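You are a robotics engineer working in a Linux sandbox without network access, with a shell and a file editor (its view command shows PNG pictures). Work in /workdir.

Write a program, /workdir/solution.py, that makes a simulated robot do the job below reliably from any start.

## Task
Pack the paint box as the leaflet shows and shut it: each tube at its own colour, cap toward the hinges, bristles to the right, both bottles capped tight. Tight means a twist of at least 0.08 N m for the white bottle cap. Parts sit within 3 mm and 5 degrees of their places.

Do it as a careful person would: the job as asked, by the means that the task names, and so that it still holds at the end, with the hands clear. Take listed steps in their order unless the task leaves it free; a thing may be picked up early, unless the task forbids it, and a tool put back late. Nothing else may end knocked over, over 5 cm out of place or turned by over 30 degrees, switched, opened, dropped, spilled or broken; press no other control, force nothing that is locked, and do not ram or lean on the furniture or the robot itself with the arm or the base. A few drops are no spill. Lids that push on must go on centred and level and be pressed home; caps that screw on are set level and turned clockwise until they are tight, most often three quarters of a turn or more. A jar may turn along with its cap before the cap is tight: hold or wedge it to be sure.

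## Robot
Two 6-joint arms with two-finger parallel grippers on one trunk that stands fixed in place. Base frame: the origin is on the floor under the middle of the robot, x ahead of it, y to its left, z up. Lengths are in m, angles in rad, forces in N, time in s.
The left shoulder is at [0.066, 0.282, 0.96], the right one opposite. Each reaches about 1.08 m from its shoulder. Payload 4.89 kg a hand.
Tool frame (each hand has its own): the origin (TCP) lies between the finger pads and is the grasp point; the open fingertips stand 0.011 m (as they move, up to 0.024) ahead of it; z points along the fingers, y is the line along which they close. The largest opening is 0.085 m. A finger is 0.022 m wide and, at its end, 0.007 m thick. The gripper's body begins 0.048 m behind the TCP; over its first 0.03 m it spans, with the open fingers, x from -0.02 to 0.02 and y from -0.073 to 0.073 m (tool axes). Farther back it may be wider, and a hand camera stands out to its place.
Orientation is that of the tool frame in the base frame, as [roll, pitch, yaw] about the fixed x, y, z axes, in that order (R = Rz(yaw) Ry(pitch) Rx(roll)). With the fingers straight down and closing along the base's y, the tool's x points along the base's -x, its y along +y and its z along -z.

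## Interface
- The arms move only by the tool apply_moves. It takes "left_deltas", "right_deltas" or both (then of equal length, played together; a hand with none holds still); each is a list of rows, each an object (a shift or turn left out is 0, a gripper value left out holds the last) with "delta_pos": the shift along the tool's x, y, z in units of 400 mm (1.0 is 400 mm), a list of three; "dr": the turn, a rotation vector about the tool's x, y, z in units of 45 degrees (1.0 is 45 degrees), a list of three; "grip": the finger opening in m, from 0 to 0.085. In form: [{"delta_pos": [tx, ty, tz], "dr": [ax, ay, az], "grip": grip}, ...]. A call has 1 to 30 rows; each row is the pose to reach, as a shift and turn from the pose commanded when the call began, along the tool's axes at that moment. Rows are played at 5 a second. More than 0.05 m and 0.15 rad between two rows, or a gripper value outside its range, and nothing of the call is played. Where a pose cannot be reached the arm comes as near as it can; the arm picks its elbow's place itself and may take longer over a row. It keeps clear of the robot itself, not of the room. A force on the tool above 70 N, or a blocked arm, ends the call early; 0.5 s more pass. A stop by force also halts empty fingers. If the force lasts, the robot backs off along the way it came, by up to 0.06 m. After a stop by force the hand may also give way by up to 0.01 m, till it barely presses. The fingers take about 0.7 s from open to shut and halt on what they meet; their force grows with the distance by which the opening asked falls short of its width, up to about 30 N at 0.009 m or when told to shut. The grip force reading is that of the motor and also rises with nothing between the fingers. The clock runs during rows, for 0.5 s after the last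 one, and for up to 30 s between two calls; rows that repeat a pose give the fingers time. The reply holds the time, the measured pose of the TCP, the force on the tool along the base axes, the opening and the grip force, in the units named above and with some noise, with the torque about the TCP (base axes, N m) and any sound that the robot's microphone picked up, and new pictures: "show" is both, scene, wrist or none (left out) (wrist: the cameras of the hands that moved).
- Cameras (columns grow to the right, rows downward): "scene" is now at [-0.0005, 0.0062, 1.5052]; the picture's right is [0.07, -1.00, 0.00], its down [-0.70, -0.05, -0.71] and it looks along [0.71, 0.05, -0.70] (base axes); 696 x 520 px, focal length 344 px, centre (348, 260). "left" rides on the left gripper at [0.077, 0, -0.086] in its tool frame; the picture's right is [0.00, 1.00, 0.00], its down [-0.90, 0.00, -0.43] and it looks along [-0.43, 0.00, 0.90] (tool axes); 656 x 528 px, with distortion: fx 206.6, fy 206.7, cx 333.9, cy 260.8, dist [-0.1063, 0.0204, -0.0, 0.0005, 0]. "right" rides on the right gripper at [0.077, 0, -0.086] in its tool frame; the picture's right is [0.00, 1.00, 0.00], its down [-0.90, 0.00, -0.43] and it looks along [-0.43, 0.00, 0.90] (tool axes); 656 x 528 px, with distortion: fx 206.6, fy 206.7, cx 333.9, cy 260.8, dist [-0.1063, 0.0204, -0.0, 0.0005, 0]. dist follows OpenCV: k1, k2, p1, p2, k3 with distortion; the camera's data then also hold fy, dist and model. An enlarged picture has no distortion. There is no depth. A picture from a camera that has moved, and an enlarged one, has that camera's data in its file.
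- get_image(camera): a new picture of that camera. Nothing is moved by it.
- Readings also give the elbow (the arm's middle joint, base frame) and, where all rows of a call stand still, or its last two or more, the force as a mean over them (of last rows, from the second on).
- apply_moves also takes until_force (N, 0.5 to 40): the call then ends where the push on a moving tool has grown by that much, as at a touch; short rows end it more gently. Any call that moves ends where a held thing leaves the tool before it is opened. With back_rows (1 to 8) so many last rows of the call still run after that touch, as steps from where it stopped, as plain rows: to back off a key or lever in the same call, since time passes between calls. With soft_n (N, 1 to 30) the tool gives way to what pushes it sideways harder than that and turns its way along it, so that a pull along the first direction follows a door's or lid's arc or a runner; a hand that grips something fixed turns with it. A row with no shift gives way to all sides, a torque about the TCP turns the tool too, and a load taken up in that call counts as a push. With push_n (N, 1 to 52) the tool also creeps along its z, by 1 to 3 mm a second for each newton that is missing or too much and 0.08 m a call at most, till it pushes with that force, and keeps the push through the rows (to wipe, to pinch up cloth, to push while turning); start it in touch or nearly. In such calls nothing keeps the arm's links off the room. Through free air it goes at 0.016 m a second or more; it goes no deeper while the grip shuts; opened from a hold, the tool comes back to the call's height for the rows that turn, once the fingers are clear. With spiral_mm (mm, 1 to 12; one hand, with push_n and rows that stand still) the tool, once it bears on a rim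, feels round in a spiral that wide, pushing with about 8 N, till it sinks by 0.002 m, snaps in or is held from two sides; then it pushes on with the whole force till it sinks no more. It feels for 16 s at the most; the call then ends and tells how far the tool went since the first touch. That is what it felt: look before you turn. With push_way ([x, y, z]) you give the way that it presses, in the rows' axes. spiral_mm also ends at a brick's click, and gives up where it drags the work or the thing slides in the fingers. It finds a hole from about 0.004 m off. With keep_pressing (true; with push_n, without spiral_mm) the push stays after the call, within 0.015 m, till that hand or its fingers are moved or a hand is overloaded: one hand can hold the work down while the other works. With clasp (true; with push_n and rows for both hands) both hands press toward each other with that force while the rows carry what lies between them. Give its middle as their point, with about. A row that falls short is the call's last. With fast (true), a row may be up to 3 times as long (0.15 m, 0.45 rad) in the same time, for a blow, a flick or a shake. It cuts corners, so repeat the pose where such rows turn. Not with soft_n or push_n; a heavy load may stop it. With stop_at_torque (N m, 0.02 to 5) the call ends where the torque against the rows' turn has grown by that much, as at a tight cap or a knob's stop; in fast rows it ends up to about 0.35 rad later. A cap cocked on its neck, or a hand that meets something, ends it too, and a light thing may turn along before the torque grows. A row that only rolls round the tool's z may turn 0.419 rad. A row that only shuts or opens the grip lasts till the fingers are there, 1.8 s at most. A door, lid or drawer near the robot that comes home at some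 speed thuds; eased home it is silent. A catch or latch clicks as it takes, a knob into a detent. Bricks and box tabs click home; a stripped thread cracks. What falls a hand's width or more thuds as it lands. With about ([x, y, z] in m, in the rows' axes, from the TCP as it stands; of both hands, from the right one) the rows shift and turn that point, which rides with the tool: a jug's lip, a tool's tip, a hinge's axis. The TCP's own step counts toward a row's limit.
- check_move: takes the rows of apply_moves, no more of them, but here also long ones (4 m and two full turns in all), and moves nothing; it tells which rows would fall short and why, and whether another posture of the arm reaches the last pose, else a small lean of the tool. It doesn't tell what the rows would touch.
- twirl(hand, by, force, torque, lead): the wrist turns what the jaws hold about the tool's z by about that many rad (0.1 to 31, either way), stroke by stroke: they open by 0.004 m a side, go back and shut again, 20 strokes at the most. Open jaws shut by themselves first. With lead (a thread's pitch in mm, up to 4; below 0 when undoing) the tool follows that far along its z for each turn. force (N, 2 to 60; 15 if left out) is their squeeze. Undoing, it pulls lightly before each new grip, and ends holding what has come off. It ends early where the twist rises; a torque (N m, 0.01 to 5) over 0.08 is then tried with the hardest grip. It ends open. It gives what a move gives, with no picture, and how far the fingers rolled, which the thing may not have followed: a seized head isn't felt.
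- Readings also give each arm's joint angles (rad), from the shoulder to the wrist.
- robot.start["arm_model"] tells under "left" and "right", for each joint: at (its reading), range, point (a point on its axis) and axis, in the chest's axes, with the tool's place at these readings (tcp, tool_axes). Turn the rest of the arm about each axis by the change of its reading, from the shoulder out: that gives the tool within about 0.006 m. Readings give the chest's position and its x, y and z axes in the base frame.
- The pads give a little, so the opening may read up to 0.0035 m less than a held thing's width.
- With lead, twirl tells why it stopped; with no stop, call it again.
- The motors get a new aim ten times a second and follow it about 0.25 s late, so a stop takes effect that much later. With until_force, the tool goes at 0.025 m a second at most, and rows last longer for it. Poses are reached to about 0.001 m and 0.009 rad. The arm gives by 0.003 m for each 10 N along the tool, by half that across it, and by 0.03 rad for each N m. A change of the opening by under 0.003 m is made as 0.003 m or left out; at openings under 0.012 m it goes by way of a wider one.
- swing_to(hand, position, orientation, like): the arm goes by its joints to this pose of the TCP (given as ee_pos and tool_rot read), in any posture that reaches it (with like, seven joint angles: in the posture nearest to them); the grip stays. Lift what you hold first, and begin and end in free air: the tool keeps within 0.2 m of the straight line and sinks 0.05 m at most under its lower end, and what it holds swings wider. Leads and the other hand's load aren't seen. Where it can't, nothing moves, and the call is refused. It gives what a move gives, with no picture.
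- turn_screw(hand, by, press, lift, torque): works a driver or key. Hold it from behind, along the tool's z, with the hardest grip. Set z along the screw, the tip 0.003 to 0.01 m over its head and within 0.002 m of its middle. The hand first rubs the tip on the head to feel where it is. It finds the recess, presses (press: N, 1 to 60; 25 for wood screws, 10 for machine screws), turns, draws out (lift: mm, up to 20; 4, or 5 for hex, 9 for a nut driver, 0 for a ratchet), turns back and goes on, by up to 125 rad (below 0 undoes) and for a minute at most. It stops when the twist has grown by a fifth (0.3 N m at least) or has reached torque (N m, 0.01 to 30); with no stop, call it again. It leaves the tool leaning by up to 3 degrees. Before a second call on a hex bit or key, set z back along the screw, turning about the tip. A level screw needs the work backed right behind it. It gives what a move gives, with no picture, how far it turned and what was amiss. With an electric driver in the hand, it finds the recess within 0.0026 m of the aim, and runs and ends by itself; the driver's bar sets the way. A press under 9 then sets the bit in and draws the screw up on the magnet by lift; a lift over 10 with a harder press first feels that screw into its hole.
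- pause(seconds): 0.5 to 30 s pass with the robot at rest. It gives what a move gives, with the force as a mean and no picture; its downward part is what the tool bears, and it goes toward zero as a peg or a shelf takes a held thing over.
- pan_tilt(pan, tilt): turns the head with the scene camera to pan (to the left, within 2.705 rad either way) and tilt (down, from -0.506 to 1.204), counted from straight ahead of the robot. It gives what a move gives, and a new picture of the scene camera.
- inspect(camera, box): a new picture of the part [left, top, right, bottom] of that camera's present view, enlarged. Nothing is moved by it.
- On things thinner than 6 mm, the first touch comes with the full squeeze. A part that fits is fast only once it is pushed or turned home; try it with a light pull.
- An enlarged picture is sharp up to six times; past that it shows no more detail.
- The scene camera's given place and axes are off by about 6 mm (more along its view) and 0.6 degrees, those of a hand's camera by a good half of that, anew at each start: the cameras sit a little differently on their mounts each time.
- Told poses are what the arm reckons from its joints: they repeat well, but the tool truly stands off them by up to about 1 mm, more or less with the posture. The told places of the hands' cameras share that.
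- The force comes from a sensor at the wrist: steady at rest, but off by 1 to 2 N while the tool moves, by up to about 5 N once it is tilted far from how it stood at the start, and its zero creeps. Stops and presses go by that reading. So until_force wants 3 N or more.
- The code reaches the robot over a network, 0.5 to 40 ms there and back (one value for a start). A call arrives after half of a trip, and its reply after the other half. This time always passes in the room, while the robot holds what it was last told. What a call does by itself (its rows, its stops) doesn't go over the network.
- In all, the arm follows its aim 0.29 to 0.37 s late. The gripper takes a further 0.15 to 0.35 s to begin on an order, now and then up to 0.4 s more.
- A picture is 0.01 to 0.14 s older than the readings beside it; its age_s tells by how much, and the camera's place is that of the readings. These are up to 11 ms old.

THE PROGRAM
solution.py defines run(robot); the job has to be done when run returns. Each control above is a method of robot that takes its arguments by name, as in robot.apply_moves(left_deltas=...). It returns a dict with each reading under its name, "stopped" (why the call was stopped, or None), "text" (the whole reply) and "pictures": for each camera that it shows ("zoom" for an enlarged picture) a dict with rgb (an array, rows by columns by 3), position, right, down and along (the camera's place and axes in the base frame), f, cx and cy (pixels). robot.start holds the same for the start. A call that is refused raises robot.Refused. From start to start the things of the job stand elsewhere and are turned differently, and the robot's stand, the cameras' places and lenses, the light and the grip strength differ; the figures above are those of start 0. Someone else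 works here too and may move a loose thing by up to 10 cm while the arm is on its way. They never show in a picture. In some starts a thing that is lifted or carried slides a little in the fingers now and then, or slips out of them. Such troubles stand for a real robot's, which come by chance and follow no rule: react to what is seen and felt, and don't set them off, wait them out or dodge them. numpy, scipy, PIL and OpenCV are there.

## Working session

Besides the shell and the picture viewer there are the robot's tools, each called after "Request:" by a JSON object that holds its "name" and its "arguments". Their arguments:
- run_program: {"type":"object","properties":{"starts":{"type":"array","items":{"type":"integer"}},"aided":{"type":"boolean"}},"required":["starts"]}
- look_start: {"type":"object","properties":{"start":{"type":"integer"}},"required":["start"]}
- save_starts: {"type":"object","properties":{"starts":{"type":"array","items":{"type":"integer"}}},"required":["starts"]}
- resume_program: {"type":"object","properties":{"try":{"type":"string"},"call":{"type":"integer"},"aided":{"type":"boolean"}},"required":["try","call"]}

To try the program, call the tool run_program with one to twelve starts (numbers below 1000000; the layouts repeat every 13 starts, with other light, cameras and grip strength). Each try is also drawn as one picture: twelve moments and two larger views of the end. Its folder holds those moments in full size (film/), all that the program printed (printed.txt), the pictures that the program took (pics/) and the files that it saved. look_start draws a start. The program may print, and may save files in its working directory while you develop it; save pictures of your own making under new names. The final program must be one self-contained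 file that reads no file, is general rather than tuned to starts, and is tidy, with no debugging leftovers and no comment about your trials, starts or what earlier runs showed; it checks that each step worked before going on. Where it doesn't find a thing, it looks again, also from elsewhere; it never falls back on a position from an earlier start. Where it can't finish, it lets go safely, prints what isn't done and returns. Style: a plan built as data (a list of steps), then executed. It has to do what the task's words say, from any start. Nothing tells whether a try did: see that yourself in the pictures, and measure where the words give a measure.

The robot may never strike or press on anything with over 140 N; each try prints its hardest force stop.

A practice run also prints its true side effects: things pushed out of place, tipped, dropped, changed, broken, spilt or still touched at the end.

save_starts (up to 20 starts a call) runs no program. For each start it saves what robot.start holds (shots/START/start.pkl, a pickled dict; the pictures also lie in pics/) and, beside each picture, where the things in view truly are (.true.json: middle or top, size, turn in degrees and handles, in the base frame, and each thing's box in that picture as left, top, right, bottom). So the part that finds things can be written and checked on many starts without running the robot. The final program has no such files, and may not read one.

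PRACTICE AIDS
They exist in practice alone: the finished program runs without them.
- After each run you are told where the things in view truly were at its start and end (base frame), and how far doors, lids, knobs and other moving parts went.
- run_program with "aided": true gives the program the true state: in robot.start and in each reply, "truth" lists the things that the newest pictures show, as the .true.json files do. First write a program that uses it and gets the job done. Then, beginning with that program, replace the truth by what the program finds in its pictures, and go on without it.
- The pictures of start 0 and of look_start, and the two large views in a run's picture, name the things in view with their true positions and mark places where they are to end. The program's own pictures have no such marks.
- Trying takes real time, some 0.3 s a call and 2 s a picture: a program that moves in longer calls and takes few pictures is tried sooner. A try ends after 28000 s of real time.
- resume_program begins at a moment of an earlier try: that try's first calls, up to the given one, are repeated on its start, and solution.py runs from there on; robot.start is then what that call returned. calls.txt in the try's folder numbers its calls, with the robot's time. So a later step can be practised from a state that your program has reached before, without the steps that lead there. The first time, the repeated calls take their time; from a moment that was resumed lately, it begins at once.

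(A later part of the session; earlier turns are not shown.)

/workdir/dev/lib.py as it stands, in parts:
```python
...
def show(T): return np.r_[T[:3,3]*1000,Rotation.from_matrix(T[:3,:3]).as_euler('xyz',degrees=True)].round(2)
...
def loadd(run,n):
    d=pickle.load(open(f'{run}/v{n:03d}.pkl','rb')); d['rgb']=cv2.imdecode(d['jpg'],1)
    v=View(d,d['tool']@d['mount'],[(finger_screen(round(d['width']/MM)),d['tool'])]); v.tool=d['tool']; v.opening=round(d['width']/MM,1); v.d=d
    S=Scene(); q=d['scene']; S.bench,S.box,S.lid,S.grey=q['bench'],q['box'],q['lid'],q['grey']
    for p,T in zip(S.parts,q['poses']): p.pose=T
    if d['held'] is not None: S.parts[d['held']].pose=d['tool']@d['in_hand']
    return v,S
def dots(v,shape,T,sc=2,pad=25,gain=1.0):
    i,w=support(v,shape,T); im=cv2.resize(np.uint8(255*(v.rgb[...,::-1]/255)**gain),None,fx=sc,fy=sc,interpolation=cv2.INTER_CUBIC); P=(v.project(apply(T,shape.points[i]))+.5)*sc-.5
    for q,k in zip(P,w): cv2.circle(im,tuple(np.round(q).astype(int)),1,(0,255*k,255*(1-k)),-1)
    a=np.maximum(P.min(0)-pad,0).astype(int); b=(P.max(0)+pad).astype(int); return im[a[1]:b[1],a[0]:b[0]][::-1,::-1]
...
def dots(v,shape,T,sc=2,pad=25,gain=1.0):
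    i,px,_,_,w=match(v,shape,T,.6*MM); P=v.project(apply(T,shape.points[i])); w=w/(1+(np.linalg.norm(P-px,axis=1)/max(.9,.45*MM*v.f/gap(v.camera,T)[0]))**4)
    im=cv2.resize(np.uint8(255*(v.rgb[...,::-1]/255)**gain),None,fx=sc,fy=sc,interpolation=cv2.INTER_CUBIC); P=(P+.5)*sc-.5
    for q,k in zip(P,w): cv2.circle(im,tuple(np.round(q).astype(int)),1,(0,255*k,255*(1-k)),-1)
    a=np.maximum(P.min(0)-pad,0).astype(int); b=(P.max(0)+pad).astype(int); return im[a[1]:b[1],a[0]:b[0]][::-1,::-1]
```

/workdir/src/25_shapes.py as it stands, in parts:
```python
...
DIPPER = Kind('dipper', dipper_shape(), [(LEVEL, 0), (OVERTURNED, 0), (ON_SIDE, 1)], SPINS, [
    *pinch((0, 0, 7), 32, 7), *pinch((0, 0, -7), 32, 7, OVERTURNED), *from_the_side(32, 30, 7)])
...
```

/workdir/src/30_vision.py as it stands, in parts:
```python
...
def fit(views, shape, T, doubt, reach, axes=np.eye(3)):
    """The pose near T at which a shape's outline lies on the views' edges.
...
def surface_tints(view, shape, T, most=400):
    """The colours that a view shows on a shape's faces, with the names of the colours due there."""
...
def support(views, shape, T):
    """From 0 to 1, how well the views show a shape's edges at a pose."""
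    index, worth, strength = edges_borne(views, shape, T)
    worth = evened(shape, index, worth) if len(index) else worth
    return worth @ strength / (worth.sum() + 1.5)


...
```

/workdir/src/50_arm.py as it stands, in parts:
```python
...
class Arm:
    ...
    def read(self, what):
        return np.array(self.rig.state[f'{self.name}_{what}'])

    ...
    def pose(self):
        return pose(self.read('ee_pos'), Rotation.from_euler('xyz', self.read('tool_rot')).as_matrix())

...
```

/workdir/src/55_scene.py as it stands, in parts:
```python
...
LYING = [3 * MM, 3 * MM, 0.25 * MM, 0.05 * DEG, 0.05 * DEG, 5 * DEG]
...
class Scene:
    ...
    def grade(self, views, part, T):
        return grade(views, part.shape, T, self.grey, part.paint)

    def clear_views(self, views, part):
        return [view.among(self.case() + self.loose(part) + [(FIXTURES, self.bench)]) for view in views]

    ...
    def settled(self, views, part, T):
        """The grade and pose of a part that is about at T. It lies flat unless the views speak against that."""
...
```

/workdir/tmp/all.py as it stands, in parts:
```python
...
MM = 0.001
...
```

```bash
cd /workdir && ls runs | tail -5 && cut -c1-210 runs/017_start4/log.txt | sed -n '1,30p'; echo ...; grep -n "== step" runs/017_start4/log.txt | cut -c1-60 | tr '\n' ';'
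```

```text
016_start4
017_start0
017_start4
017_start5
017_start6
    0/0 == step 0 find the box and the parts
   19/12   box v6 True [-1.9 -0.1 -1.4  0.   0.  -0.1]
   19/12   found v6 missing []
   19/12 == step 1 turn the box to face the robot
   19/12 == step 2 lay the white tube in its slot
   19/12 route white tube 0s l(0.92,0.46) y4 l-1/-4 o12 c0.0 | l(0.90,0.24) y-2 l-0/-5 o2 c1.0
   56/17   settled v8 white tube [78, 82, 82] [ 1.1 -0.3 -0.   0.6  1.5 -0.9]
   56/17     err [ 0.5  0.9 -0.2]
   60/19   feel -0.0 [-0.4  0.3 -0. ] [-0.5 -0.3  0.1]
   61/20   jaws 17.0 -> 20.8 10.0 [-0.6 -0.1  0.7]
   62/21 route white tube 0s l(0.90,0.24) y-2 l-0/-5 o2 c0.9
   66/23   box v9 True [ 1.2 -1.2  0.4 -0.  -0.  -0. ]
   66/24   load v10 [63, 66] [ 0.3  0.2  0.4 -0.  -0.  -0.1] err [ 0.6  1.5 -0.4]
   68/26   box v11 True [ 0.2 -0.3  0.4 -0.  -0.  -0.1]
   68/27   load v12 [68, 68] [-0.  -0.1  0.   0.1 -0.   0.1] err [ 0.7  0.5 -1.1]
   76/32   feel 0.1 [0.2 0.4 0.1] [-0.2 -0.2 -0.3]
   77/33   jaws 23.3 -> 22.7 0.0 [-0.2 -0.3 -0.2]
   78/35   box v13 True [-0.1  0.3 -0.5  0.   0.  -0. ]
   78/35 seated white tube True [71] [ 0.8  0.1 -0.5  0.6  0.4  0.8] err [ 0.6  0.7 -1.4]
   78/35 == step 3 lay the yellow tube in its slot
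   78/35 route yellow tube 0s l(0.78,0.40) y3 l-2/-4 o12 c0.0 | l(0.90,0.20) y-2 l-0/-5 o6 c0.7
   82/39   settled v15 yellow tube [90, 91, 91] [ 0.2 -0.9  0.8  0.8  2.7 -0.2]
   82/39     err [ 0.5  0.7 -0.1]
   89/44   feel 0.3 [-0.5 -0.4  0.3] [-0.2  0.1  0.5]
   90/45   jaws 17.0 -> 20.8 8.1 [0.  0.4 0.3]
   91/46 route yellow tube 0s l(0.90,0.20) y-2 l-0/-5 o6 c0.6
   94/48   box v16 True [ 0.1 -0.1 -0.1  0.  -0.   0. ]
   94/49   load v17 [75, 79] [-0.  -0.   0.3  0.   0.   0. ] err [ 0.9  0.7 -0.4]
   96/51   box v18 True [ 0.1  0.1  0.1  0.  -0.   0.1]
   96/52   load v19 [77, 77] [-0.   0.3  0.   0.  -0.   0.1] err [ 0.   1.1 -1.4]
...
1:    0/0 == step 0 find the box and the parts;4:   19/12 == step 1 turn the box to face the robot;5:   19/12 == step 2 lay the white tube in its slot;20:   78/35 == step 3 lay the yellow tube in its slot;35:  106/60 == step 4 lay the ochre tube in its slot;50:  136/85 == step 5 lay the orange tube in its slot;65:  164/108 == step 6 lay the crimson tube in its slot;80:  193/132 == step 7 lay the violet tube in its slot;95:  222/157 == step 8 lay the blue tube in its slot;110:  252/182 == step 9 lay the umber tube in its slot;125:  284/207 == step 10 lay the keeper bar over the tubes;147:  332/240 == step 11 slide the divider in;163:  370/264 == step 12 stand the dipper in its socket;179:  404/289 == step 13 stand a bottle in its socket;195:  442/316 == step 14 stand a bottle in its socket;215:  492/351 == step 15 screw a cap on tight;239:  590/390 == step 16 screw a cap on tight;263:  684/429 == step 17 lay a brush in the racks;279:  722/456 == step 18 lay a brush in the racks;294:  751/478 == step 19 lay a brush in the racks;309:  785/502 == step 20 shut the lid;
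```

```bash
cd /workdir && awk '/== step 10 /,/== step 17 /' runs/017_start4/log.txt | cut -c1-200
```

```text
  284/207 == step 10 lay the keeper bar over the tubes
  284/207 route keeper bar 2s 
  284/207 TROUBLE there is no way to move the keeper bar [89, 82] [66, 86]
  296/214   box v65 True [-0.7  1.6 -0.3  0.  -0.  -0.2]
  296/214   find_near v65 keeper bar [53, 56, 57, 70] [671.  104.6 758.7  -3.3   0.4  81.1] err [ 1.   1.6 -0.3]
  296/214 route keeper bar 0s l(0.66,0.07) y81 l-1/-3 o12 c0.3 | l(0.84,0.09) y88 l-0/-0 o6 c0.8
  306/218   settled v67 keeper bar [52, 63, 63] [-2.4  0.6 -2.7  4.3 -1.1  0.1]
  306/218     err [ 0.2 -0.7 -3. ]
  306/218 route keeper bar 0s l(0.67,0.07) y81 l1/1 o12 c1.6 | l(0.84,0.09) y88 l-0/-0 o6 c0.8
  309/222   settled v69 keeper bar [57, 59, 59] [ 1.7 -0.3  2.7 -1.   0.7  0. ]
  309/222     err [ 0.9  0.9 -0.3]
  314/224   feel -0.1 [-0.1  0.6 -0.1] [-0.3 -0.6 -0.1]
  315/225   jaws 3.0 -> 12.0 24.3 [ 0.2 -1.   0. ]
  316/226 route keeper bar 0s l(0.84,0.09) y88 l0/0 o6 c0.3
  318/228   box v70 True [ 0.4 -0.9 -0.4 -0.   0.   0.2]
  318/229   load v71 [67, 72] [ 0.9  0.1  0.3  0.1 -0.2  0.1] err [-0.2  0.9 -0.5]
  320/231   box v72 True [ 0.  -0.1 -0.1 -0.   0.   0. ]
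  320/232   load v73 [69, 69] [ 0.2 -0.1  0.2  0.1 -0.1  0. ] err [-0.5  0.5 -1.2]
  330/237   feel 0.5 [-0.2  0.   0.5] [-0.9 -0.6  1.6]
  331/238   jaws 18.0 -> 17.9 0.0 [-0.5 -1.   0.7]
  332/240   box v74 True [-0.2  0.3 -0.1  0.   0.  -0. ]
  332/240 seated keeper bar True [67] [-1.  -0.5 -2.1 -0.   2.4 -0.2] err [-0.1  1.2 -3.1]
  332/240 == step 11 slide the divider in
  332/240 route divider 0s r(0.90,-0.28) y-2 l1/-10 o12 c0.1 | r(0.77,0.11) y-2 l-0/-10 o6 c0.1
  339/242   jaws 85.0 -> 85.2 0.0 [-0.3 -2.4  0. ]
  344/246   settled v76 divider [70, 71, 71] [ 0.6 -2.8  1.1 -0.1 -1.1  0.1]
  344/246     err [-0.1  0.  -0.2]
  347/248   feel -0.4 [ 0.1  0.2 -0.4] [-0.4 -0.3  0. ]
  349/249   jaws -5.0 -> 4.0 25.4 [ 0.1 -0.1  0.4]
  350/250 route divider 0s r(0.77,0.11) y-2 l-0/-10 o6 c0.1
  354/252   box v77 True [ 0.9 -0.1  0.7  0.  -0.  -0.2]
  354/253   load v78 [55, 55] [ 0.7  0.   0.   0.1 -0.  -0.1] err [-0.4 -0.1 -0.1]
  356/255   box v79 True [ 0.2 -0.2 -0.1  0.  -0.   0. ]
  356/256   load v80 [56, 56] [ 0.  -0.  -0.   0.1 -0.   0. ] err [-1.5  0.  -0. ]
  367/261   feel 0.2 [-0.6  0.3  0.2] [ 0.  -0.2  1.5]
  368/262   jaws 10.0 -> 10.0 0.1 [ 0.2 -0.3  0. ]
  370/264   box v81 True [-0.2  0.1  0.2  0.   0.  -0.1]
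  370/264 seated divider True [70] [-0.   0.7  0.4  0.5  0.1  0.1] err [ 0.3 -0.1 -0.2]
  370/264 == step 12 stand the dipper in its socket
  370/264 route dipper 0s l(0.61,-0.23) y-2 l-1/-1 o12 c0.0 | l(0.77,0.08) y58 l-0/-0 o6 c0.1
  376/266   jaws 85.0 -> 85.2 0.0 [ 1.4 -0.8 -0.4]
  380/270   settled v83 dipper [56, 62, 61] [ 0.  -0.1  1.6 -0.8  0.7  0. ]
  380/270     err [ 0.   0.  -0.3]
  386/273   feel 0.4 [ 0.2 -0.1  0.4] [-0.3 -0.7 -0.2]
  387/274   jaws 23.0 -> 32.0 24.2 [-0.2 -0.5  0.2]
  388/275 route dipper 0s l(0.77,0.08) y58 l-0/-0 o6 c0.1
  392/277   box v84 True [-0.5  0.2 -0.2 -0.   0.  -0.1]
  392/278   load v85 [55, 55] [ 0.3 -0.   0.   0.   0.   0. ] err [-0.6  0.6 -0.6]
  394/280   box v86 True [-0.3  0.2 -0.4 -0.  -0.   0.1]
  394/281   load v87 [59, 63] [ 0.1  0.1 -0.2 -0.  -0.   0. ] err [-0.   0.2  0.2]
  402/286   feel 0.7 [-0.2 -0.4  0.7] [-0.7 -0.6  1. ]
  403/287   jaws 38.0 -> 38.0 0.0 [-0.7 -0.9 -0.5]
  404/289   box v88 True [-0.1 -0.2  0.2 -0.  -0.   0.2]
  404/289 seated dipper True [72] [-0.  -0.3  0.8 -0.1  0.3 -3.4] err [-0.3  0.7 -0.2]
  404/289 == step 13 stand a bottle in its socket
  404/289 route bottle 0s r(0.92,-0.18) y16 l3/-10 o12 c0.1 | r(0.77,0.03) y88 l10/-0 o6 c0.4
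  410/291   jaws 85.0 -> 85.2 0.0 [-0.2 -1.6 -0.2]
  416/295   settled v90 bottle [81, 81, 81] [-1.   0.4  0.8  0.1  0.3  0.7]
  416/295     err [ 0.5  0.3 -0.3]
  422/300   feel 0.2 [ 0.2 -0.2  0.2] [ 0.4 -0.4  0.3]
  424/301   jaws 23.0 -> 31.2 21.8 [ 0.4 -0.3  1.2]
  425/302 route bottle 0s r(0.77,0.03) y89 l10/-1 o6 c0.4
  429/304   box v91 True [ 0.2 -0.5  0.2  0.  -0.   0. ]
  429/305   load v92 [66, 65] [-0.1 -0.6  0.1  0.2 -0.  -0.1] err [-0.  -0.  -0.3]
  431/307   box v93 True [ 0.2  0.2  0.3 -0.   0.  -0.2]
  431/308   load v94 [72, 74] [ 0.1  0.1  0.   0.1 -0.  -0.1] err [ 0.1  0.8 -0.7]
  440/313   feel 0.3 [0.4 0.3 0.3] [ 1.  -0.4 -1.1]
  441/314   jaws 37.2 -> 37.2 0.1 [ 0.7 -0.3 -0.7]
  442/316   box v95 True [ 0.3  0.1  0.1  0.  -0.  -0. ]
  442/316 seated bottle True [66] [ 0.2 -0.5  0.3  0.1 -0.  -0. ] err [-0.3 -0.3 -0. ]
  442/316 == step 14 stand a bottle in its socket
  442/316 route bottle 0s r(0.93,-0.10) y-1 l-1/-21 o12 c0.8 | r(0.77,-0.01) y88 l20/-1 o6 c0.5
  448/320   settled v97 bottle [3, 3, 3] [ 4.2  1.2  1.4  1.1 -0.4 -1.4]
  448/320 TROUBLE the bottle is not where it was [3, 3] [8, 8]
  459/328   box v100 True [ 0.1 -0.1  0.4 -0.   0.   0.1]
  459/328   find_near v100 bottle [19, 23, 29, 46] [ 845.2 -157.   777.5    0.3   -0.    -3.7] err [ 0.2 -0.   0.5]
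  459/328 route bottle 0s r(0.85,-0.16) y-4 l0/-0 o12 c0.0 | r(0.77,-0.01) y88 l0/0 o6 c0.3
  467/332   settled v102 bottle [59, 60, 60] [ 0.2 -0.  -0.7 -0.3  0.   0.2]
  467/332     err [ 0.3 -0.  -0.1]
  472/335   feel 0.1 [ 0.7 -0.2  0.1] [-0.5  0.4 -0.2]
  473/336   jaws 23.0 -> 30.8 22.5 [-0.3 -0.1  0. ]
  474/337 route bottle 0s r(0.77,-0.01) y88 l-0/-0 o6 c0.3
  478/339   box v103 True [ 0.3 -0.  -0.8  0.  -0.  -0. ]
  478/340   load v104 [60, 65] [ 0.2  0.3  1.  -0.1 -0.   0.1] err [-0.3 -0.7  1. ]
  481/342   box v105 True [ 0.4  0.4  0.9  0.  -0.  -0.1]
  481/343   load v106 [69, 69] [ 0.3 -0.7  0.2  0.2 -0.  -0. ] err [-0.1 -0.8  0.9]
  489/348   feel 0.0 [0.1 0.6 0. ] [-0.1  0.2  0.9]
  491/349   jaws 36.8 -> 37.2 0.2 [-0.1  0.1  0.2]
  492/351   box v107 True [-0.5  0.  -0.5  0.   0.   0. ]
  492/351 seated bottle True [52] [-0.9 -0.   0.7  0.2  0.3  0.4] err [ 0.1 -0.3  0.3]
  492/351 == step 15 screw a cap on tight
  492/351 route cap 0s r(0.81,-0.08) y-2 l1/-0 o12 c0.5 | r(0.77,0.03) y-2 l0/-0 o6 c0.0
  498/355   settled v109 cap [52, 52, 52] [ 0.7 -1.3  1.5 -0.2 -0.6 -0. ]
  498/355     
  502/358   feel 0.5 [-0.3  0.4  0.5] [-0.3  0.4  0.3]
  504/359   jaws 16.0 -> 24.8 28.1 [-0.3 -0.1  0.2]
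  506/360 route cap 0s r(0.77,0.03) y-2 l0/-0 o6 c0.0
  508/362   box v110 True [-0.  -0.8  0.4 -0.   0.   0.2]
  508/363   load v111 [73, 74] [ 0.4 -0.1 -0.2 -0.   0.  -0. ] 
  510/365   box v112 True [ 0.  -0.3 -0.2  0.  -0.   0.1]
  510/366   load v113 [77, 79] [ 0.1  0.  -0.1 -0.  -0.  -0. ] 
  517/371   feel 0.1 [-0.3 -0.2  0.1] [-0.4  2.2  0.6]
  519/372   jaws 30.8 -> 30.8 0.0 [ 0.1  0.3 -0.6]
  520/374   box v114 True [ 0.3  0.3  0.4 -0.  -0.  -0.1]
  520/374 seated cap True [52] [-0.4 -0.7  1.   1.2  0.1 -0.3] 
  526/376   jaws 85.0 -> 85.2 0.1 [ 1.9 -0.8  0. ]
  529/378   box v115 True [-1.4  0.4 -0.5  0.   0.  -0.1]
  535/383   feel 0.3 [-0.8 -0.7  0.3] [-0.9 -1.1 -0.1]
  584/384    > twirl fingers rolled: 9.372 | strokes: 6 | stopped: the twist at the wrist rose to the torque asked for
  586/385   jaws 35.0 -> 34.8 0.0 [-1.2 -0.3 -0.3]
  590/390   box v117 True [0.4 0.  0.4 0.  0.  0.1]
  590/390   settled v117 cap [64, 77, 77] [-0.1  0.5 -2.   2.2  1.3  0.2]
  590/390     
  590/390 seated cap True [77] [-0.5 -0.1  0.2  2.2  1.3 -0. ] 
  590/390 == step 16 screw a cap on tight
  590/390 route cap 0s r(0.80,-0.26) y-2 l-0/-1 o12 c0.0 | r(0.77,-0.01) y-2 l0/-0 o6 c0.0
  596/392   jaws 85.0 -> 85.2 0.1 [-1.1 -2.3  1. ]
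  600/396   settled v119 cap [74, 77, 78] [-0.2 -0.9  0.6 -1.3  0.1  0. ]
  600/396     
  605/399   feel -0.1 [ 0.1  0.5 -0.1] [-0.1  0.4  0. ]
  606/400   jaws 16.0 -> 24.8 24.2 [-0.5  0.3  0. ]
  608/401 route cap 0s r(0.77,-0.01) y-2 l0/0 o6 c0.0
  610/403   box v120 True [ 0.6 -0.5  0.3 -0.  -0.   0.2]
  610/404   load v121 [75, 79] [ 0.4 -0.1 -0.2 -0.   0.  -0. ] 
  611/406   box v122 True [ 0.  -0.7 -0.2  0.  -0.  -0.2]
  611/407   load v123 [71, 72] [ 0.1  0.  -0.1 -0.   0.  -0. ] 
  618/412   feel -0.2 [-0.3 -0.2 -0.2] [ 0.1  0.  -0.4]
  620/413   jaws 30.8 -> 31.2 0.0 [-0.3  0.5  0.1]
  621/415   box v124 True [-0.1  0.6  0.1 -0.   0.  -0.1]
  621/415 seated cap True [56] [-0.4 -0.8  0.8  1.1  0.1 -0.4] 
  622/417   box v125 True [ 0.2 -0.1  0.1  0.  -0.  -0. ]
  628/422   feel 0.1 [0.  0.2 0.1] [0.3 0.4 0.4]
  678/423    > twirl fingers rolled: 9.46 | strokes: 6 | stopped: the twist at the wrist rose to the torque asked for
  679/424   jaws 35.0 -> 34.8 0.2 [ 0.1  0.4 -0.1]
  684/429   box v127 True [-0.1  0.3 -0.3 -0.   0.  -0. ]
  684/429   settled v127 cap [73, 76, 74] [-0.1  0.1 -0.1  0.  -0.   0.5]
  684/429     
  684/429 seated cap True [74] [-0.4 -0.7  1.8  0.  -0.   0.1] 
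  684/429 == step 17 lay a brush in the racks
```

View /workdir/runs/017_start4/film.png

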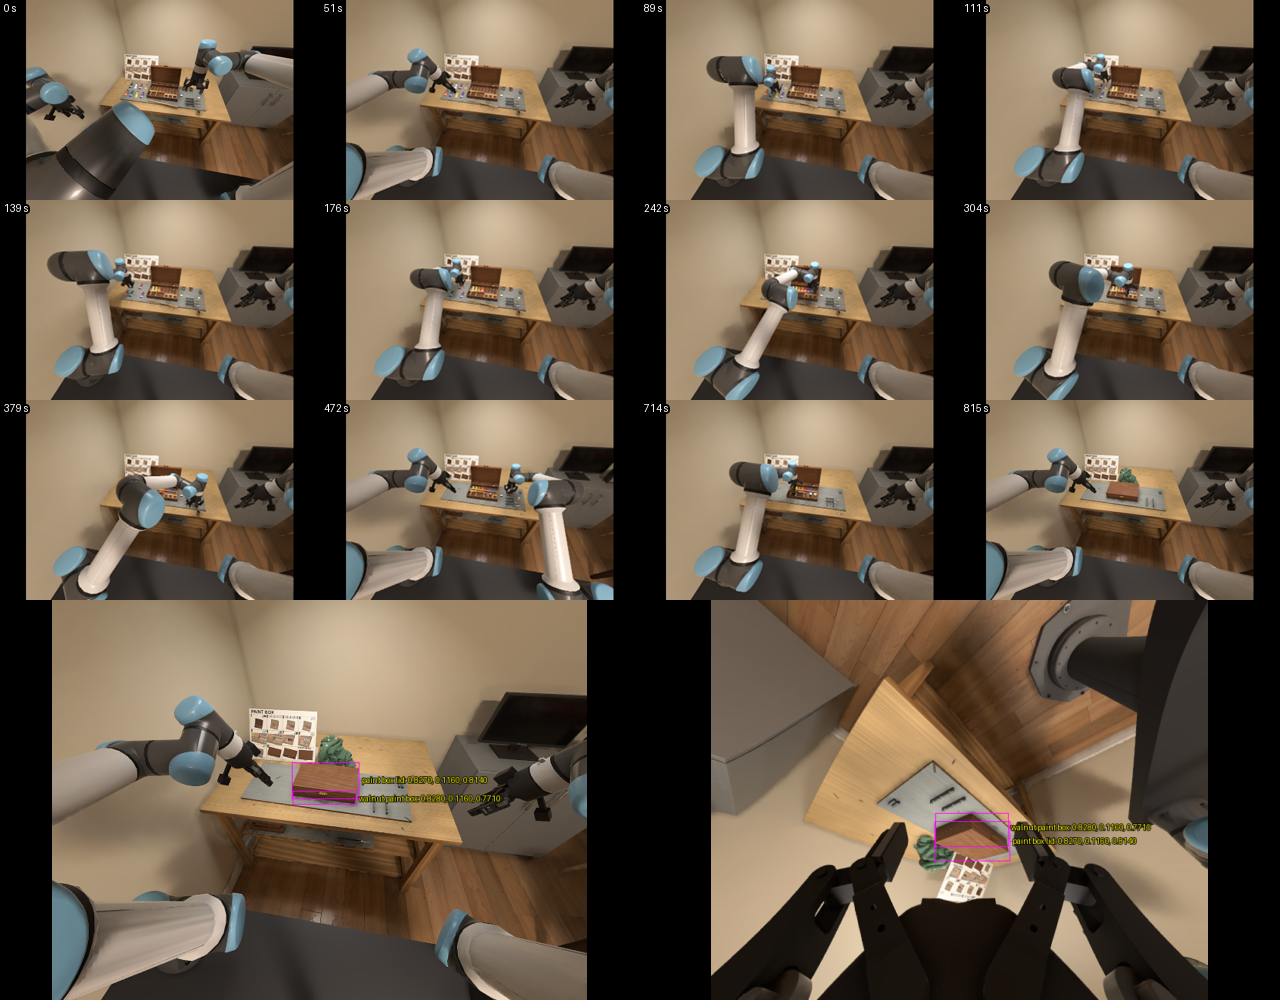

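```bash
cd /workdir && for s in 0 6; do echo "#### $s"; grep -n "found v" runs/017_start$s/log.txt | head -1; awk '/== step 12 /,0' runs/017_start$s/log.txt | grep -v "box v" | cut -c1-170 | head -36; done; echo; awk '/== step 20 /,0' runs/017_start5/log.txt | cut -c1-170
```

```text
#### 0
3:   17/12   found v6 missing []
  356/251 == step 12 stand the dipper in its socket
  356/251 route dipper 1s r(0.80,-0.40) y-4 l-2/-51 o12 c1.7 | r(0.61,-0.20) y-3 l2/40 o6 c1.1 | r(0.57,-0.20) y-3 l-2/-40 o12 c1.1 | r(0.78,0.04) y-63 l45/22 o6 c1.8
  361/255   settled v78 dipper [16, 17, 17] [ -1.    1.   -3.3 179.3   0.   -2.6]
  361/255 TROUBLE the dipper is not where it was [17, 17] [67, 69]
  372/262   find_near v81 dipper [28, 30, 31, 32] [ 738.8 -270.   767.4  180.    83.7  179.6] err [-76.2 132.   12.4]
  372/262 route dipper 2s r(0.74,-0.27) y-0 l0/6 o12 c0.3 | r(0.60,-0.08) y-3 l-0/0 o6 c0.3 | r(0.62,-0.08) y-3 l2/40 o12 c1.1 | r(0.77,0.04) y87 l50/-3 o6 c1.9
  386/266   settled v83 dipper [26, 13, 24] [ -0.2   5.7  -4.  178.7  -0.1   9.8]
  386/266 TROUBLE the dipper is not where it was [13, 24] [13, 24]
  393/269   jaws 85.0 -> 84.7 0.2 [ 0.2  0.  -0.9]
  405/278   found v87 ('dipper', [699.0, 505.0, 756.0])
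  405/278 route dipper 1s l(0.70,0.51) y91 l0/-7 o12 c1.4 | l(0.72,0.33) y-48 l-0/0 o6 c1.1 | r(0.70,0.32) y42 l27/-30 o12 c1.1 | r(0.78,0.04) y-63 l45/22 o6 c1.8
  419/283   settled v89 dipper [34, 34, 25] [ 0.2 -1.7  1.1  2.5  7.4 -0.2]
  419/283 TROUBLE the dipper is not where it was [34, 25] [34, 25]
  435/293   found v93 ('dipper', [880.0, -318.0, 768.0])
  435/293 route dipper 1s r(0.88,-0.32) y85 l1/-0 o12 c1.2 | r(0.60,-0.14) y-3 l1/10 o6 c0.4 | r(0.57,-0.14) y-3 l-2/-40 o12 c1.1 | r(0.78,0.04) y-63 l45/22 o6 c1.8
  445/297   settled v95 dipper [10, 15, 14] [  -1.7    2.5   -1.2 -180.    -0.    -1.6]
  445/297 TROUBLE the dipper is not where it was [15, 14] [21, 21]
  457/304   find_near v98 dipper [27, 27, 28, 33] False 
  481/314   found v102 ('dipper', [672.0, -44.0, 768.0])
  481/314 route dipper 0s r(0.65,-0.04) y-3 l-2/-40 o12 c1.1 | r(0.78,0.04) y-63 l45/23 o6 c1.8
  490/318   settled v104 dipper [7, 8, 8] [  0.6   2.9   2.3 179.8   0.   -0.6]
  490/318 TROUBLE the dipper is not where it was [8, 8] [11, 10]
  496/321   jaws 85.0 -> 84.7 0.1 [ 0.2  0.8 -0.5]
  508/330   found v108 ('dipper', [923.0, -341.0, 756.0])
  508/330 route dipper 1s 
  508/330 TROUBLE there is no way to move the dipper [27, 37] [27, 37]
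  532/341   found v112 ('dipper', [743.0, -246.0, 767.0])
  532/341 route dipper 2s 
  532/341 TROUBLE there is no way to move the dipper [16, 22] [19, 22]
  547/348   find_near v115 dipper [40, 41, 41, 45] [ 735.8 -208.   787.9 -180.    88.3  175.5] err [-79.2 194.   32.9]
  547/348 route dipper 0s r(0.76,-0.21) y-5 l3/42 o12 c2.0 | r(0.77,0.04) y87 l50/-3 o6 c1.9
  562/352   settled v117 dipper [59, 48, 54] [ -0.2   4.8   6.5 179.   -0.    2.7]
  562/352     err [-72.3 198.3  32.9]
  562/352 route dipper 0s r(0.72,-0.20) y-4 l-2/-40 o12 c1.1 | r(0.78,0.04) y-63 l45/22 o6 c1.8
  567/356   settled v119 dipper [21, 12, 20] [ -6.4  -3.7   7.8  90.  155.9   0. ]
  567/356 TROUBLE the dipper is not where it was [12, 20] [15, 25]
#### 6
3:   17/12   found v6 missing []
  498/325 == step 12 stand the dipper in its socket
  498/325 route dipper 0s r(0.64,-0.34) y-0 l0/-0 o12 c0.0 | r(0.77,-0.08) y60 l-0/-0 o6 c0.1
  507/327   jaws 85.0 -> 84.7 0.0 [-0.3  0.4  0.3]
  511/331   settled v90 dipper [19, 20, 21] [-0.4 -0.  -0.  -0.4 -0.  -0. ]
  511/331 TROUBLE the dipper is not where it was [20, 21] [33, 35]
  521/338   find_near v93 dipper [31, 33, 33, 36] [ 716.  -318.7  755.8    0.    82.7   -1.3] err [ 88.  -70.7   0.8]
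  521/338 route dipper 2s 
  521/338 TROUBLE there is no way to move the dipper [33, 27] [33, 31]
  547/349   found v97 ('dipper', [670.0, -327.0, 757.0])
  547/349 route dipper 3s r(0.67,-0.33) y0 l-0/3 o12 c1.1 | r(0.60,-0.28) y-0 l0/10 o6 c0.4 | r(0.63,-0.28) y-0 l0/50 o12 c1.7 | r(0.77,-0.07) y-60 l-35/-20 o6 c1.2
  557/353   settled v99 dipper [22, 29, 29] [-12.   -2.7  -2.6   1.   -1.2  -0.1]
  557/353 TROUBLE the dipper is not where it was [29, 29] [29, 29]
  564/356   jaws 85.0 -> 84.7 0.1 [ 0.6  0.7 -1. ]
  578/365   found v103 ('dipper', [898.0, -437.0, 767.0])
  578/365 route dipper 2s r(0.90,-0.44) y-1 l-1/0 o12 c1.0 | r(0.61,-0.28) y45 l-0/0 o6 c1.1 | r(0.59,-0.26) y-45 l-28/-28 o12 c1.1 | r(0.78,-0.09) y-60 l43/25 o6 c1.8
  588/369   settled v105 dipper [28, 28, 33] [ 3.  -3.5  2.6 -0.2  3.8 -0. ]
  588/369 TROUBLE the dipper is not where it was [28, 33] [28, 33]
  598/376   find_near v108 dipper [25, 26, 28, 33] False 
  622/386   found v112 ('dipper', [628.0, -248.0, 753.0])
  622/386 route dipper 2s r(0.62,-0.25) y-0 l-0/-50 o12 c1.6 | r(0.63,-0.16) y-0 l0/40 o6 c1.1 | r(0.58,-0.16) y-0 l-0/-40 o12 c1.1 | r(0.77,-0.09) y-60 l43/25 o6 c1.8
  632/390   settled v114 dipper [16, 14, 14] [  -0.5    0.    -1.5 -179.7    0.     0. ]
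  632/390 TROUBLE the dipper is not where it was [14, 14] [65, 67]
  639/393   jaws 85.0 -> 84.7 0.0 [ 1.1  0.6 -0.5]
  651/402   found v118 ('dipper', [927.0, -448.0, 768.0])
  651/402 route dipper 1s r(0.92,-0.45) y-1 l-0/-40 o12 c1.8 | r(0.62,-0.28) y-0 l0/50 o6 c2.6 | r(0.60,-0.28) y-0 l0/-0 o12 c0.0 | r(0.77,-0.08) y-60 l0/-0 o6 c0.1
  660/406   settled v120 dipper [16, 12, 15] [  0.3   2.6   6.6 179.9   0.   -0.3]
  660/406 TROUBLE the dipper is not where it was [12, 15] [15, 18]
  668/409   jaws 85.0 -> 84.7 0.0 [ 1.   0.7 -0.5]
  682/418   found v124 ('dipper', [960.0, 153.0, 766.0])
  682/418 route dipper 1s l(0.96,0.17) y-90 l-28/0 o12 c1.7 | l(0.58,0.02) y-0 l-0/-30 o6 c0.6 | r(0.63,0.02) y-0 l0/40 o12 c1.1 | r(0.77,-0.09) y90 l50/-0 o6 c1.9
  695/423   settled v126 dipper [13, 13, 16] [ 1.4 -6.7  3.3 -1.2 -0.4 -0. ]
  695/423 TROUBLE the dipper is not where it was [13, 16] [13, 16]
  704/429   find_near v128 dipper [27, 28, 30, 39] [870.9  90.9 767.1  -0.   87.4 -92.2] err [242.9 338.9  12.1]
  704/429 seated dipper False [25] [-171.6  100.3   -6.2    0.    87.4   -1.9] err [242.9 338.9  12.1]
  704/429 route dipper 1s 
  704/429 TROUBLE there is no way to move the dipper [30, 25] [45, 36]

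  702/470 == step 20 shut the lid
  708/472   jaws 85.0 -> 85.3 0.1 [ 0.1  1.5 -0.1]
  708/472 TROUBLE no clear way for the left arm [75, 73] [74, 73]
  710/473 TROUBLE no clear way for the left arm [75, 73] [74, 73]
  711/474 TROUBLE no clear way for the left arm [75, 73] [74, 73]
  713/475 TROUBLE the lid is not shut [75, 73] [74, 73]
```

```bash
cd /workdir && cat > dev/t22.py <<'E'
exec(open('dev/lib.py').read())
ims=[]
for s,ns in ((0,(77,78)),(6,(89,90,113,114)),(4,(82,83,88)),(5,())):
    run='runs/017_start%d'%s
    for n in ns:
        v,S=loadd(run,n); T=S.dipper.pose
        c=[a['centre'] for a in v.d['truth'] if 'dipper' in a['name']]
        if c: T=pose(c[0])
        T=fit([v],DIPPER.shape,T,LYING,2*MM)
        seen,names=surface_tints(v,DIPPER.shape,T); seen=seen-S.grey
        print(s,n,c,'support %.2f grade %.2f'%(support([v],DIPPER.shape,T),S.grade([v],S.dipper,T)),np.percentile(seen,(10,50,90),axis=0).T.ravel())
        im=dots(v,DIPPER.shape,T,2,30); ims.append(cv2.resize(im,(320,320)))
while len(ims)%5: ims.append(ims[0]*0)
cv2.imwrite('tmp/a.png',np.vstack([np.hstack(ims[i:i+5]) for i in range(0,len(ims),5)]))
E
python dev/t22.py
```

```text
0 77 [[0.815, -0.402, 0.755]] support 0.76 grade 0.30 [-1.   -0.59 -0.4   0.07  0.21  0.25  0.12  0.32  0.39]
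0 78 [[0.815, -0.402, 0.755]] support 0.78 grade 0.14 [-1.36 -0.7  -0.48  0.1   0.22  0.28  0.18  0.34  0.42]
6 89 [[0.639, -0.342, 0.755]] support 0.65 grade 0.60 [-0.63 -0.38  0.44  0.01  0.07  0.23 -0.01  0.11  0.32]Traceback (most recent call last):
  File "/workdir/dev/t22.py", line 11, in <module>
    print(s,n,c,'support %.2f grade %.2f'%(support([v],DIPPER.shape,T),S.grade([v],S.dipper,T)),np.percentile(seen,(10,50,90),axis=0).T.ravel())
                                                                                                ~~~~~~~~~~~~~^^^^^^^^^^^^^^^^^^^^^^^^
    return _quantile_unchecked(
        a, q, axis, out, overwrite_input, method, keepdims, weights)
    return _ureduce(a,
                    func=_quantile_ureduce_func,
    ...<5 lines>...
                    overwrite_input=overwrite_input,
                    method=method)
    r = func(a, **kwargs)
    result = _quantile(arr,
                       quantiles=q,
    ...<2 lines>...
                       out=out,
                       weights=wgt)
    slices_having_nans = np.isnan(arr[-1, ...])
                                  ~~~^^^^^^^^^
IndexError: index -1 is out of bounds for axis 0 with size 0
```

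View /workdir/tmp/a.png

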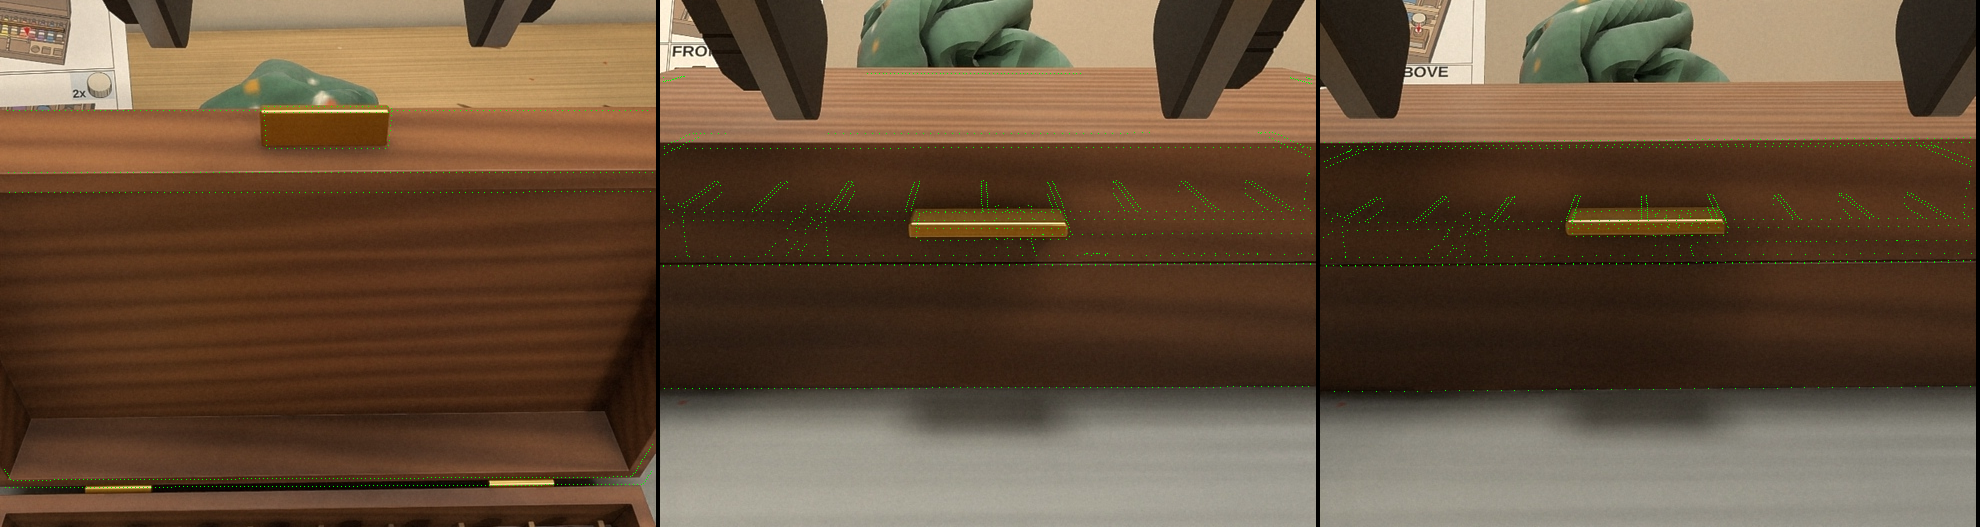

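```bash
cd /workdir && cat > dev/t22.py <<'E'
exec(open('dev/lib.py').read())
ims=[]
for s,ns in ((0,(77,78)),(6,(89,113,114)),(4,(82,83,88)),(5,(73,74))):
    run='runs/017_start%d'%s
    for n in ns:
      try:
        v,S=loadd(run,n); T=S.dipper.pose
        c=[a['centre'] for a in v.d['truth'] if 'dipper' in a['name']]
        if c: T=pose(c[0])
        T=fit([v],DIPPER.shape,T,LYING,2*MM)
        seen,names=surface_tints(v,DIPPER.shape,T); seen=seen-S.grey
        print(s,n,c,'support %.2f grade %.2f'%(support([v],DIPPER.shape,T),S.grade([v],S.dipper,T)),np.percentile(seen,(10,50,90),axis=0).T.ravel())
        im=dots(v,DIPPER.shape,T,2,30); ims.append(cv2.resize(im,(320,320)))
      except Exception as e: print(s,n,e)
while len(ims)%5: ims.append(ims[0]*0)
cv2.imwrite('tmp/a.png',np.vstack([np.hstack(ims[i:i+5]) for i in range(0,len(ims),5)]))
E
python dev/t22.py; grep "settled.*dipper" runs/017_start5/log.txt
```

```text
0 77 [[0.815, -0.402, 0.755]] support 0.76 grade 0.30 [-1.   -0.59 -0.4   0.07  0.21  0.25  0.12  0.32  0.39]
0 78 [[0.815, -0.402, 0.755]] support 0.78 grade 0.14 [-1.36 -0.7  -0.48  0.1   0.22  0.28  0.18  0.34  0.42]
6 89 [[0.639, -0.342, 0.755]] support 0.65 grade 0.60 [-0.63 -0.38  0.44  0.01  0.07  0.23 -0.01  0.11  0.32]
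6 113 [[0.628, -0.248, 0.755]] support 0.75 grade 0.24 [-1.34 -0.48 -0.23  0.06  0.21  0.26  0.12  0.32  0.41]
6 114 [[0.628, -0.248, 0.755]] support 0.76 grade 0.21 [-1.22 -0.42 -0.18  0.08  0.21  0.24  0.13  0.32  0.36]
4 82 [[0.61, -0.232, 0.755]] support 0.60 grade 0.60 [-0.72 -0.37 -0.07  0.04  0.08  0.24  0.05  0.12  0.35]
4 83 [[0.61, -0.232, 0.755]] support 0.61 grade 0.61 [-0.8  -0.46  0.29  0.01  0.08  0.24  0.01  0.12  0.33]
4 88 [[0.774, 0.078, 0.773]] support 0.70 grade 0.70 [-0.59 -0.36  0.14  0.03  0.06  0.2   0.04  0.1   0.24]
5 73 [[0.894, -0.315, 0.767]] support 0.58 grade 0.58 [-0.78 -0.21 -0.15 -0.    0.01  0.08  0.03  0.05  0.09]
5 74 index -1 is out of bounds for axis 0 with size 0
  349/254   settled v78 dipper [59, 62, 61] [ 0.6  1.7  1.   0.   0.7 -0. ]
```

View /workdir/tmp/a.png

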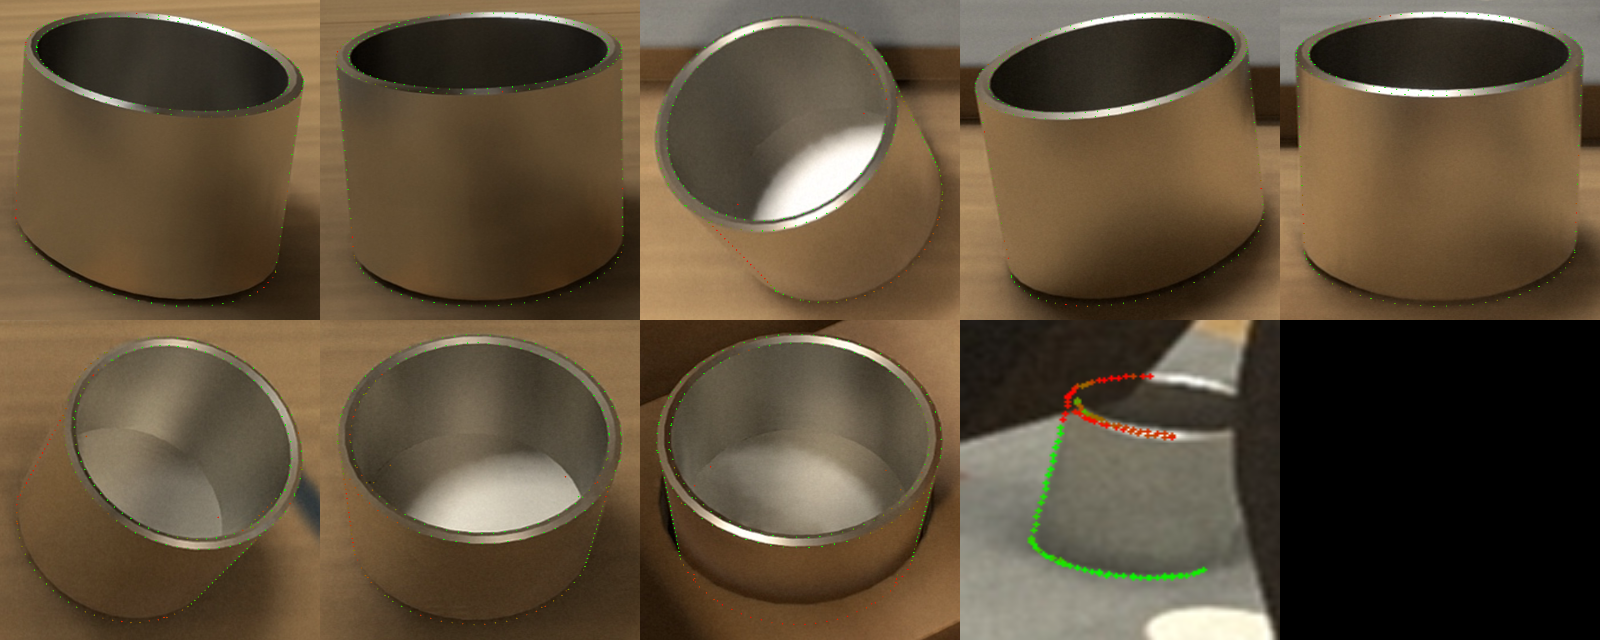

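```bash
cd /workdir && cat > dev/t23.py <<'E'
exec(open('dev/lib.py').read())
ims=[]
for s,ns in ((0,(82,83,88,89,116,117)),(6,(98,99,104,105))):
    run='runs/017_start%d'%s
    for a,b in zip(ns[::2],ns[1::2]):
        v,S=loadd(run,a); w,S=loadd(run,b); m,T=S.settled([v,w],S.dipper,S.dipper.pose); print(s,a,m,show(T))
        for u in S.clear_views([v,w],S.dipper):
          try: ims.append(cv2.resize(dots(u,DIPPER.shape,T,2,80),(320,320)))
          except Exception: ims.append(np.zeros((320,320,3),np.uint8))
while len(ims)%5: ims.append(ims[0]*0)
cv2.imwrite('tmp/a.png',np.vstack([np.hstack(ims[i:i+5]) for i in range(0,len(ims),5)]))
E
python dev/t23.py; cat dev/t16.py; ls runs/009_start0 | head -20
```

```text
0 82 0.26741284818490385 [ 734.89 -264.11  767.99   -0.     90.   -179.6 ]
0 88 0.3414418101953415 [700.36 502.93 755.98 180.    90.   178.14]
0 116 0.6024796633724443 [ 742.65 -203.71  787.92    0.     90.    176.46]
6 98 0.2975306717424558 [ 665.94 -329.68  769.02    0.     81.72   -0.8 ]
6 104 0.36884741380227964 [ 901.11 -434.16  764.48 -180.     85.22  -90.52]
exec(open('dev/lib.py').read())
for s in map(int,sys.argv[1:]):
    t=truth(s); t0=time.time(); S=Scene()
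    V=[loadv(f'runs/009_start{s}/{f}.pkl') for f in ('s0l','s1l','s2r','s3r')]; P=[loadv(f'runs/009_start{s}/{f}.pkl') for f in ('pl','pr')]
    S.find_bench(V); S.find_box(V)
    for vs,p in zip((V[:2],V[2:]),P):
        p.screens=[]; p.opening=round(p.width/MM,1); m=calibrate(vs,p,S.box)
    ok=S.refit_box(V,5*MM); S.find_bench(V); S.refit_lid(V); t1=time.time()-t0
    oc=S.borne_out; log=[]
    def bo(views,part,found,doubt):
        k=oc(views,part,found,doubt); n=sum(p.kind is part.kind for p in S.parts); log.append(part.kind.name[-6:]+' '+'/'.join('%.0f'%(100*m) for m,_ in k[n-1:n+1])); return k
    S.borne_out=bo; S.find_parts(V); bad=[]
    for a in t[1:]:
        n=a['name'].split(); c=[p for p in S.parts if p.name.split()[-1]==n[-1] and p.pose is not None and (n[-1]!='tube' or p.paint==n[1])]
        d=min([np.linalg.norm(p.pose[:3,3]-a['centre']) for p in c]+[9])
        if d>.004: bad.append('%s %.0f'%(a['name'],d*1000))
    print(s,ok,'box',(S.box[:2,3]-t[0]['centre'][:2])*1000,'lid %.1f'%(S.lid/DEG),S.grey,'t %.0f %.0f'%(t1,time.time()-t0),*log,bad,flush=True)
calls.txt
film
film.png
pics
pl.pkl
pr.pkl
printed.txt
s0l.pkl
s1l.pkl
s2r.pkl
s3r.pkl
solution.py
yl.pkl
yr.pkl
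```

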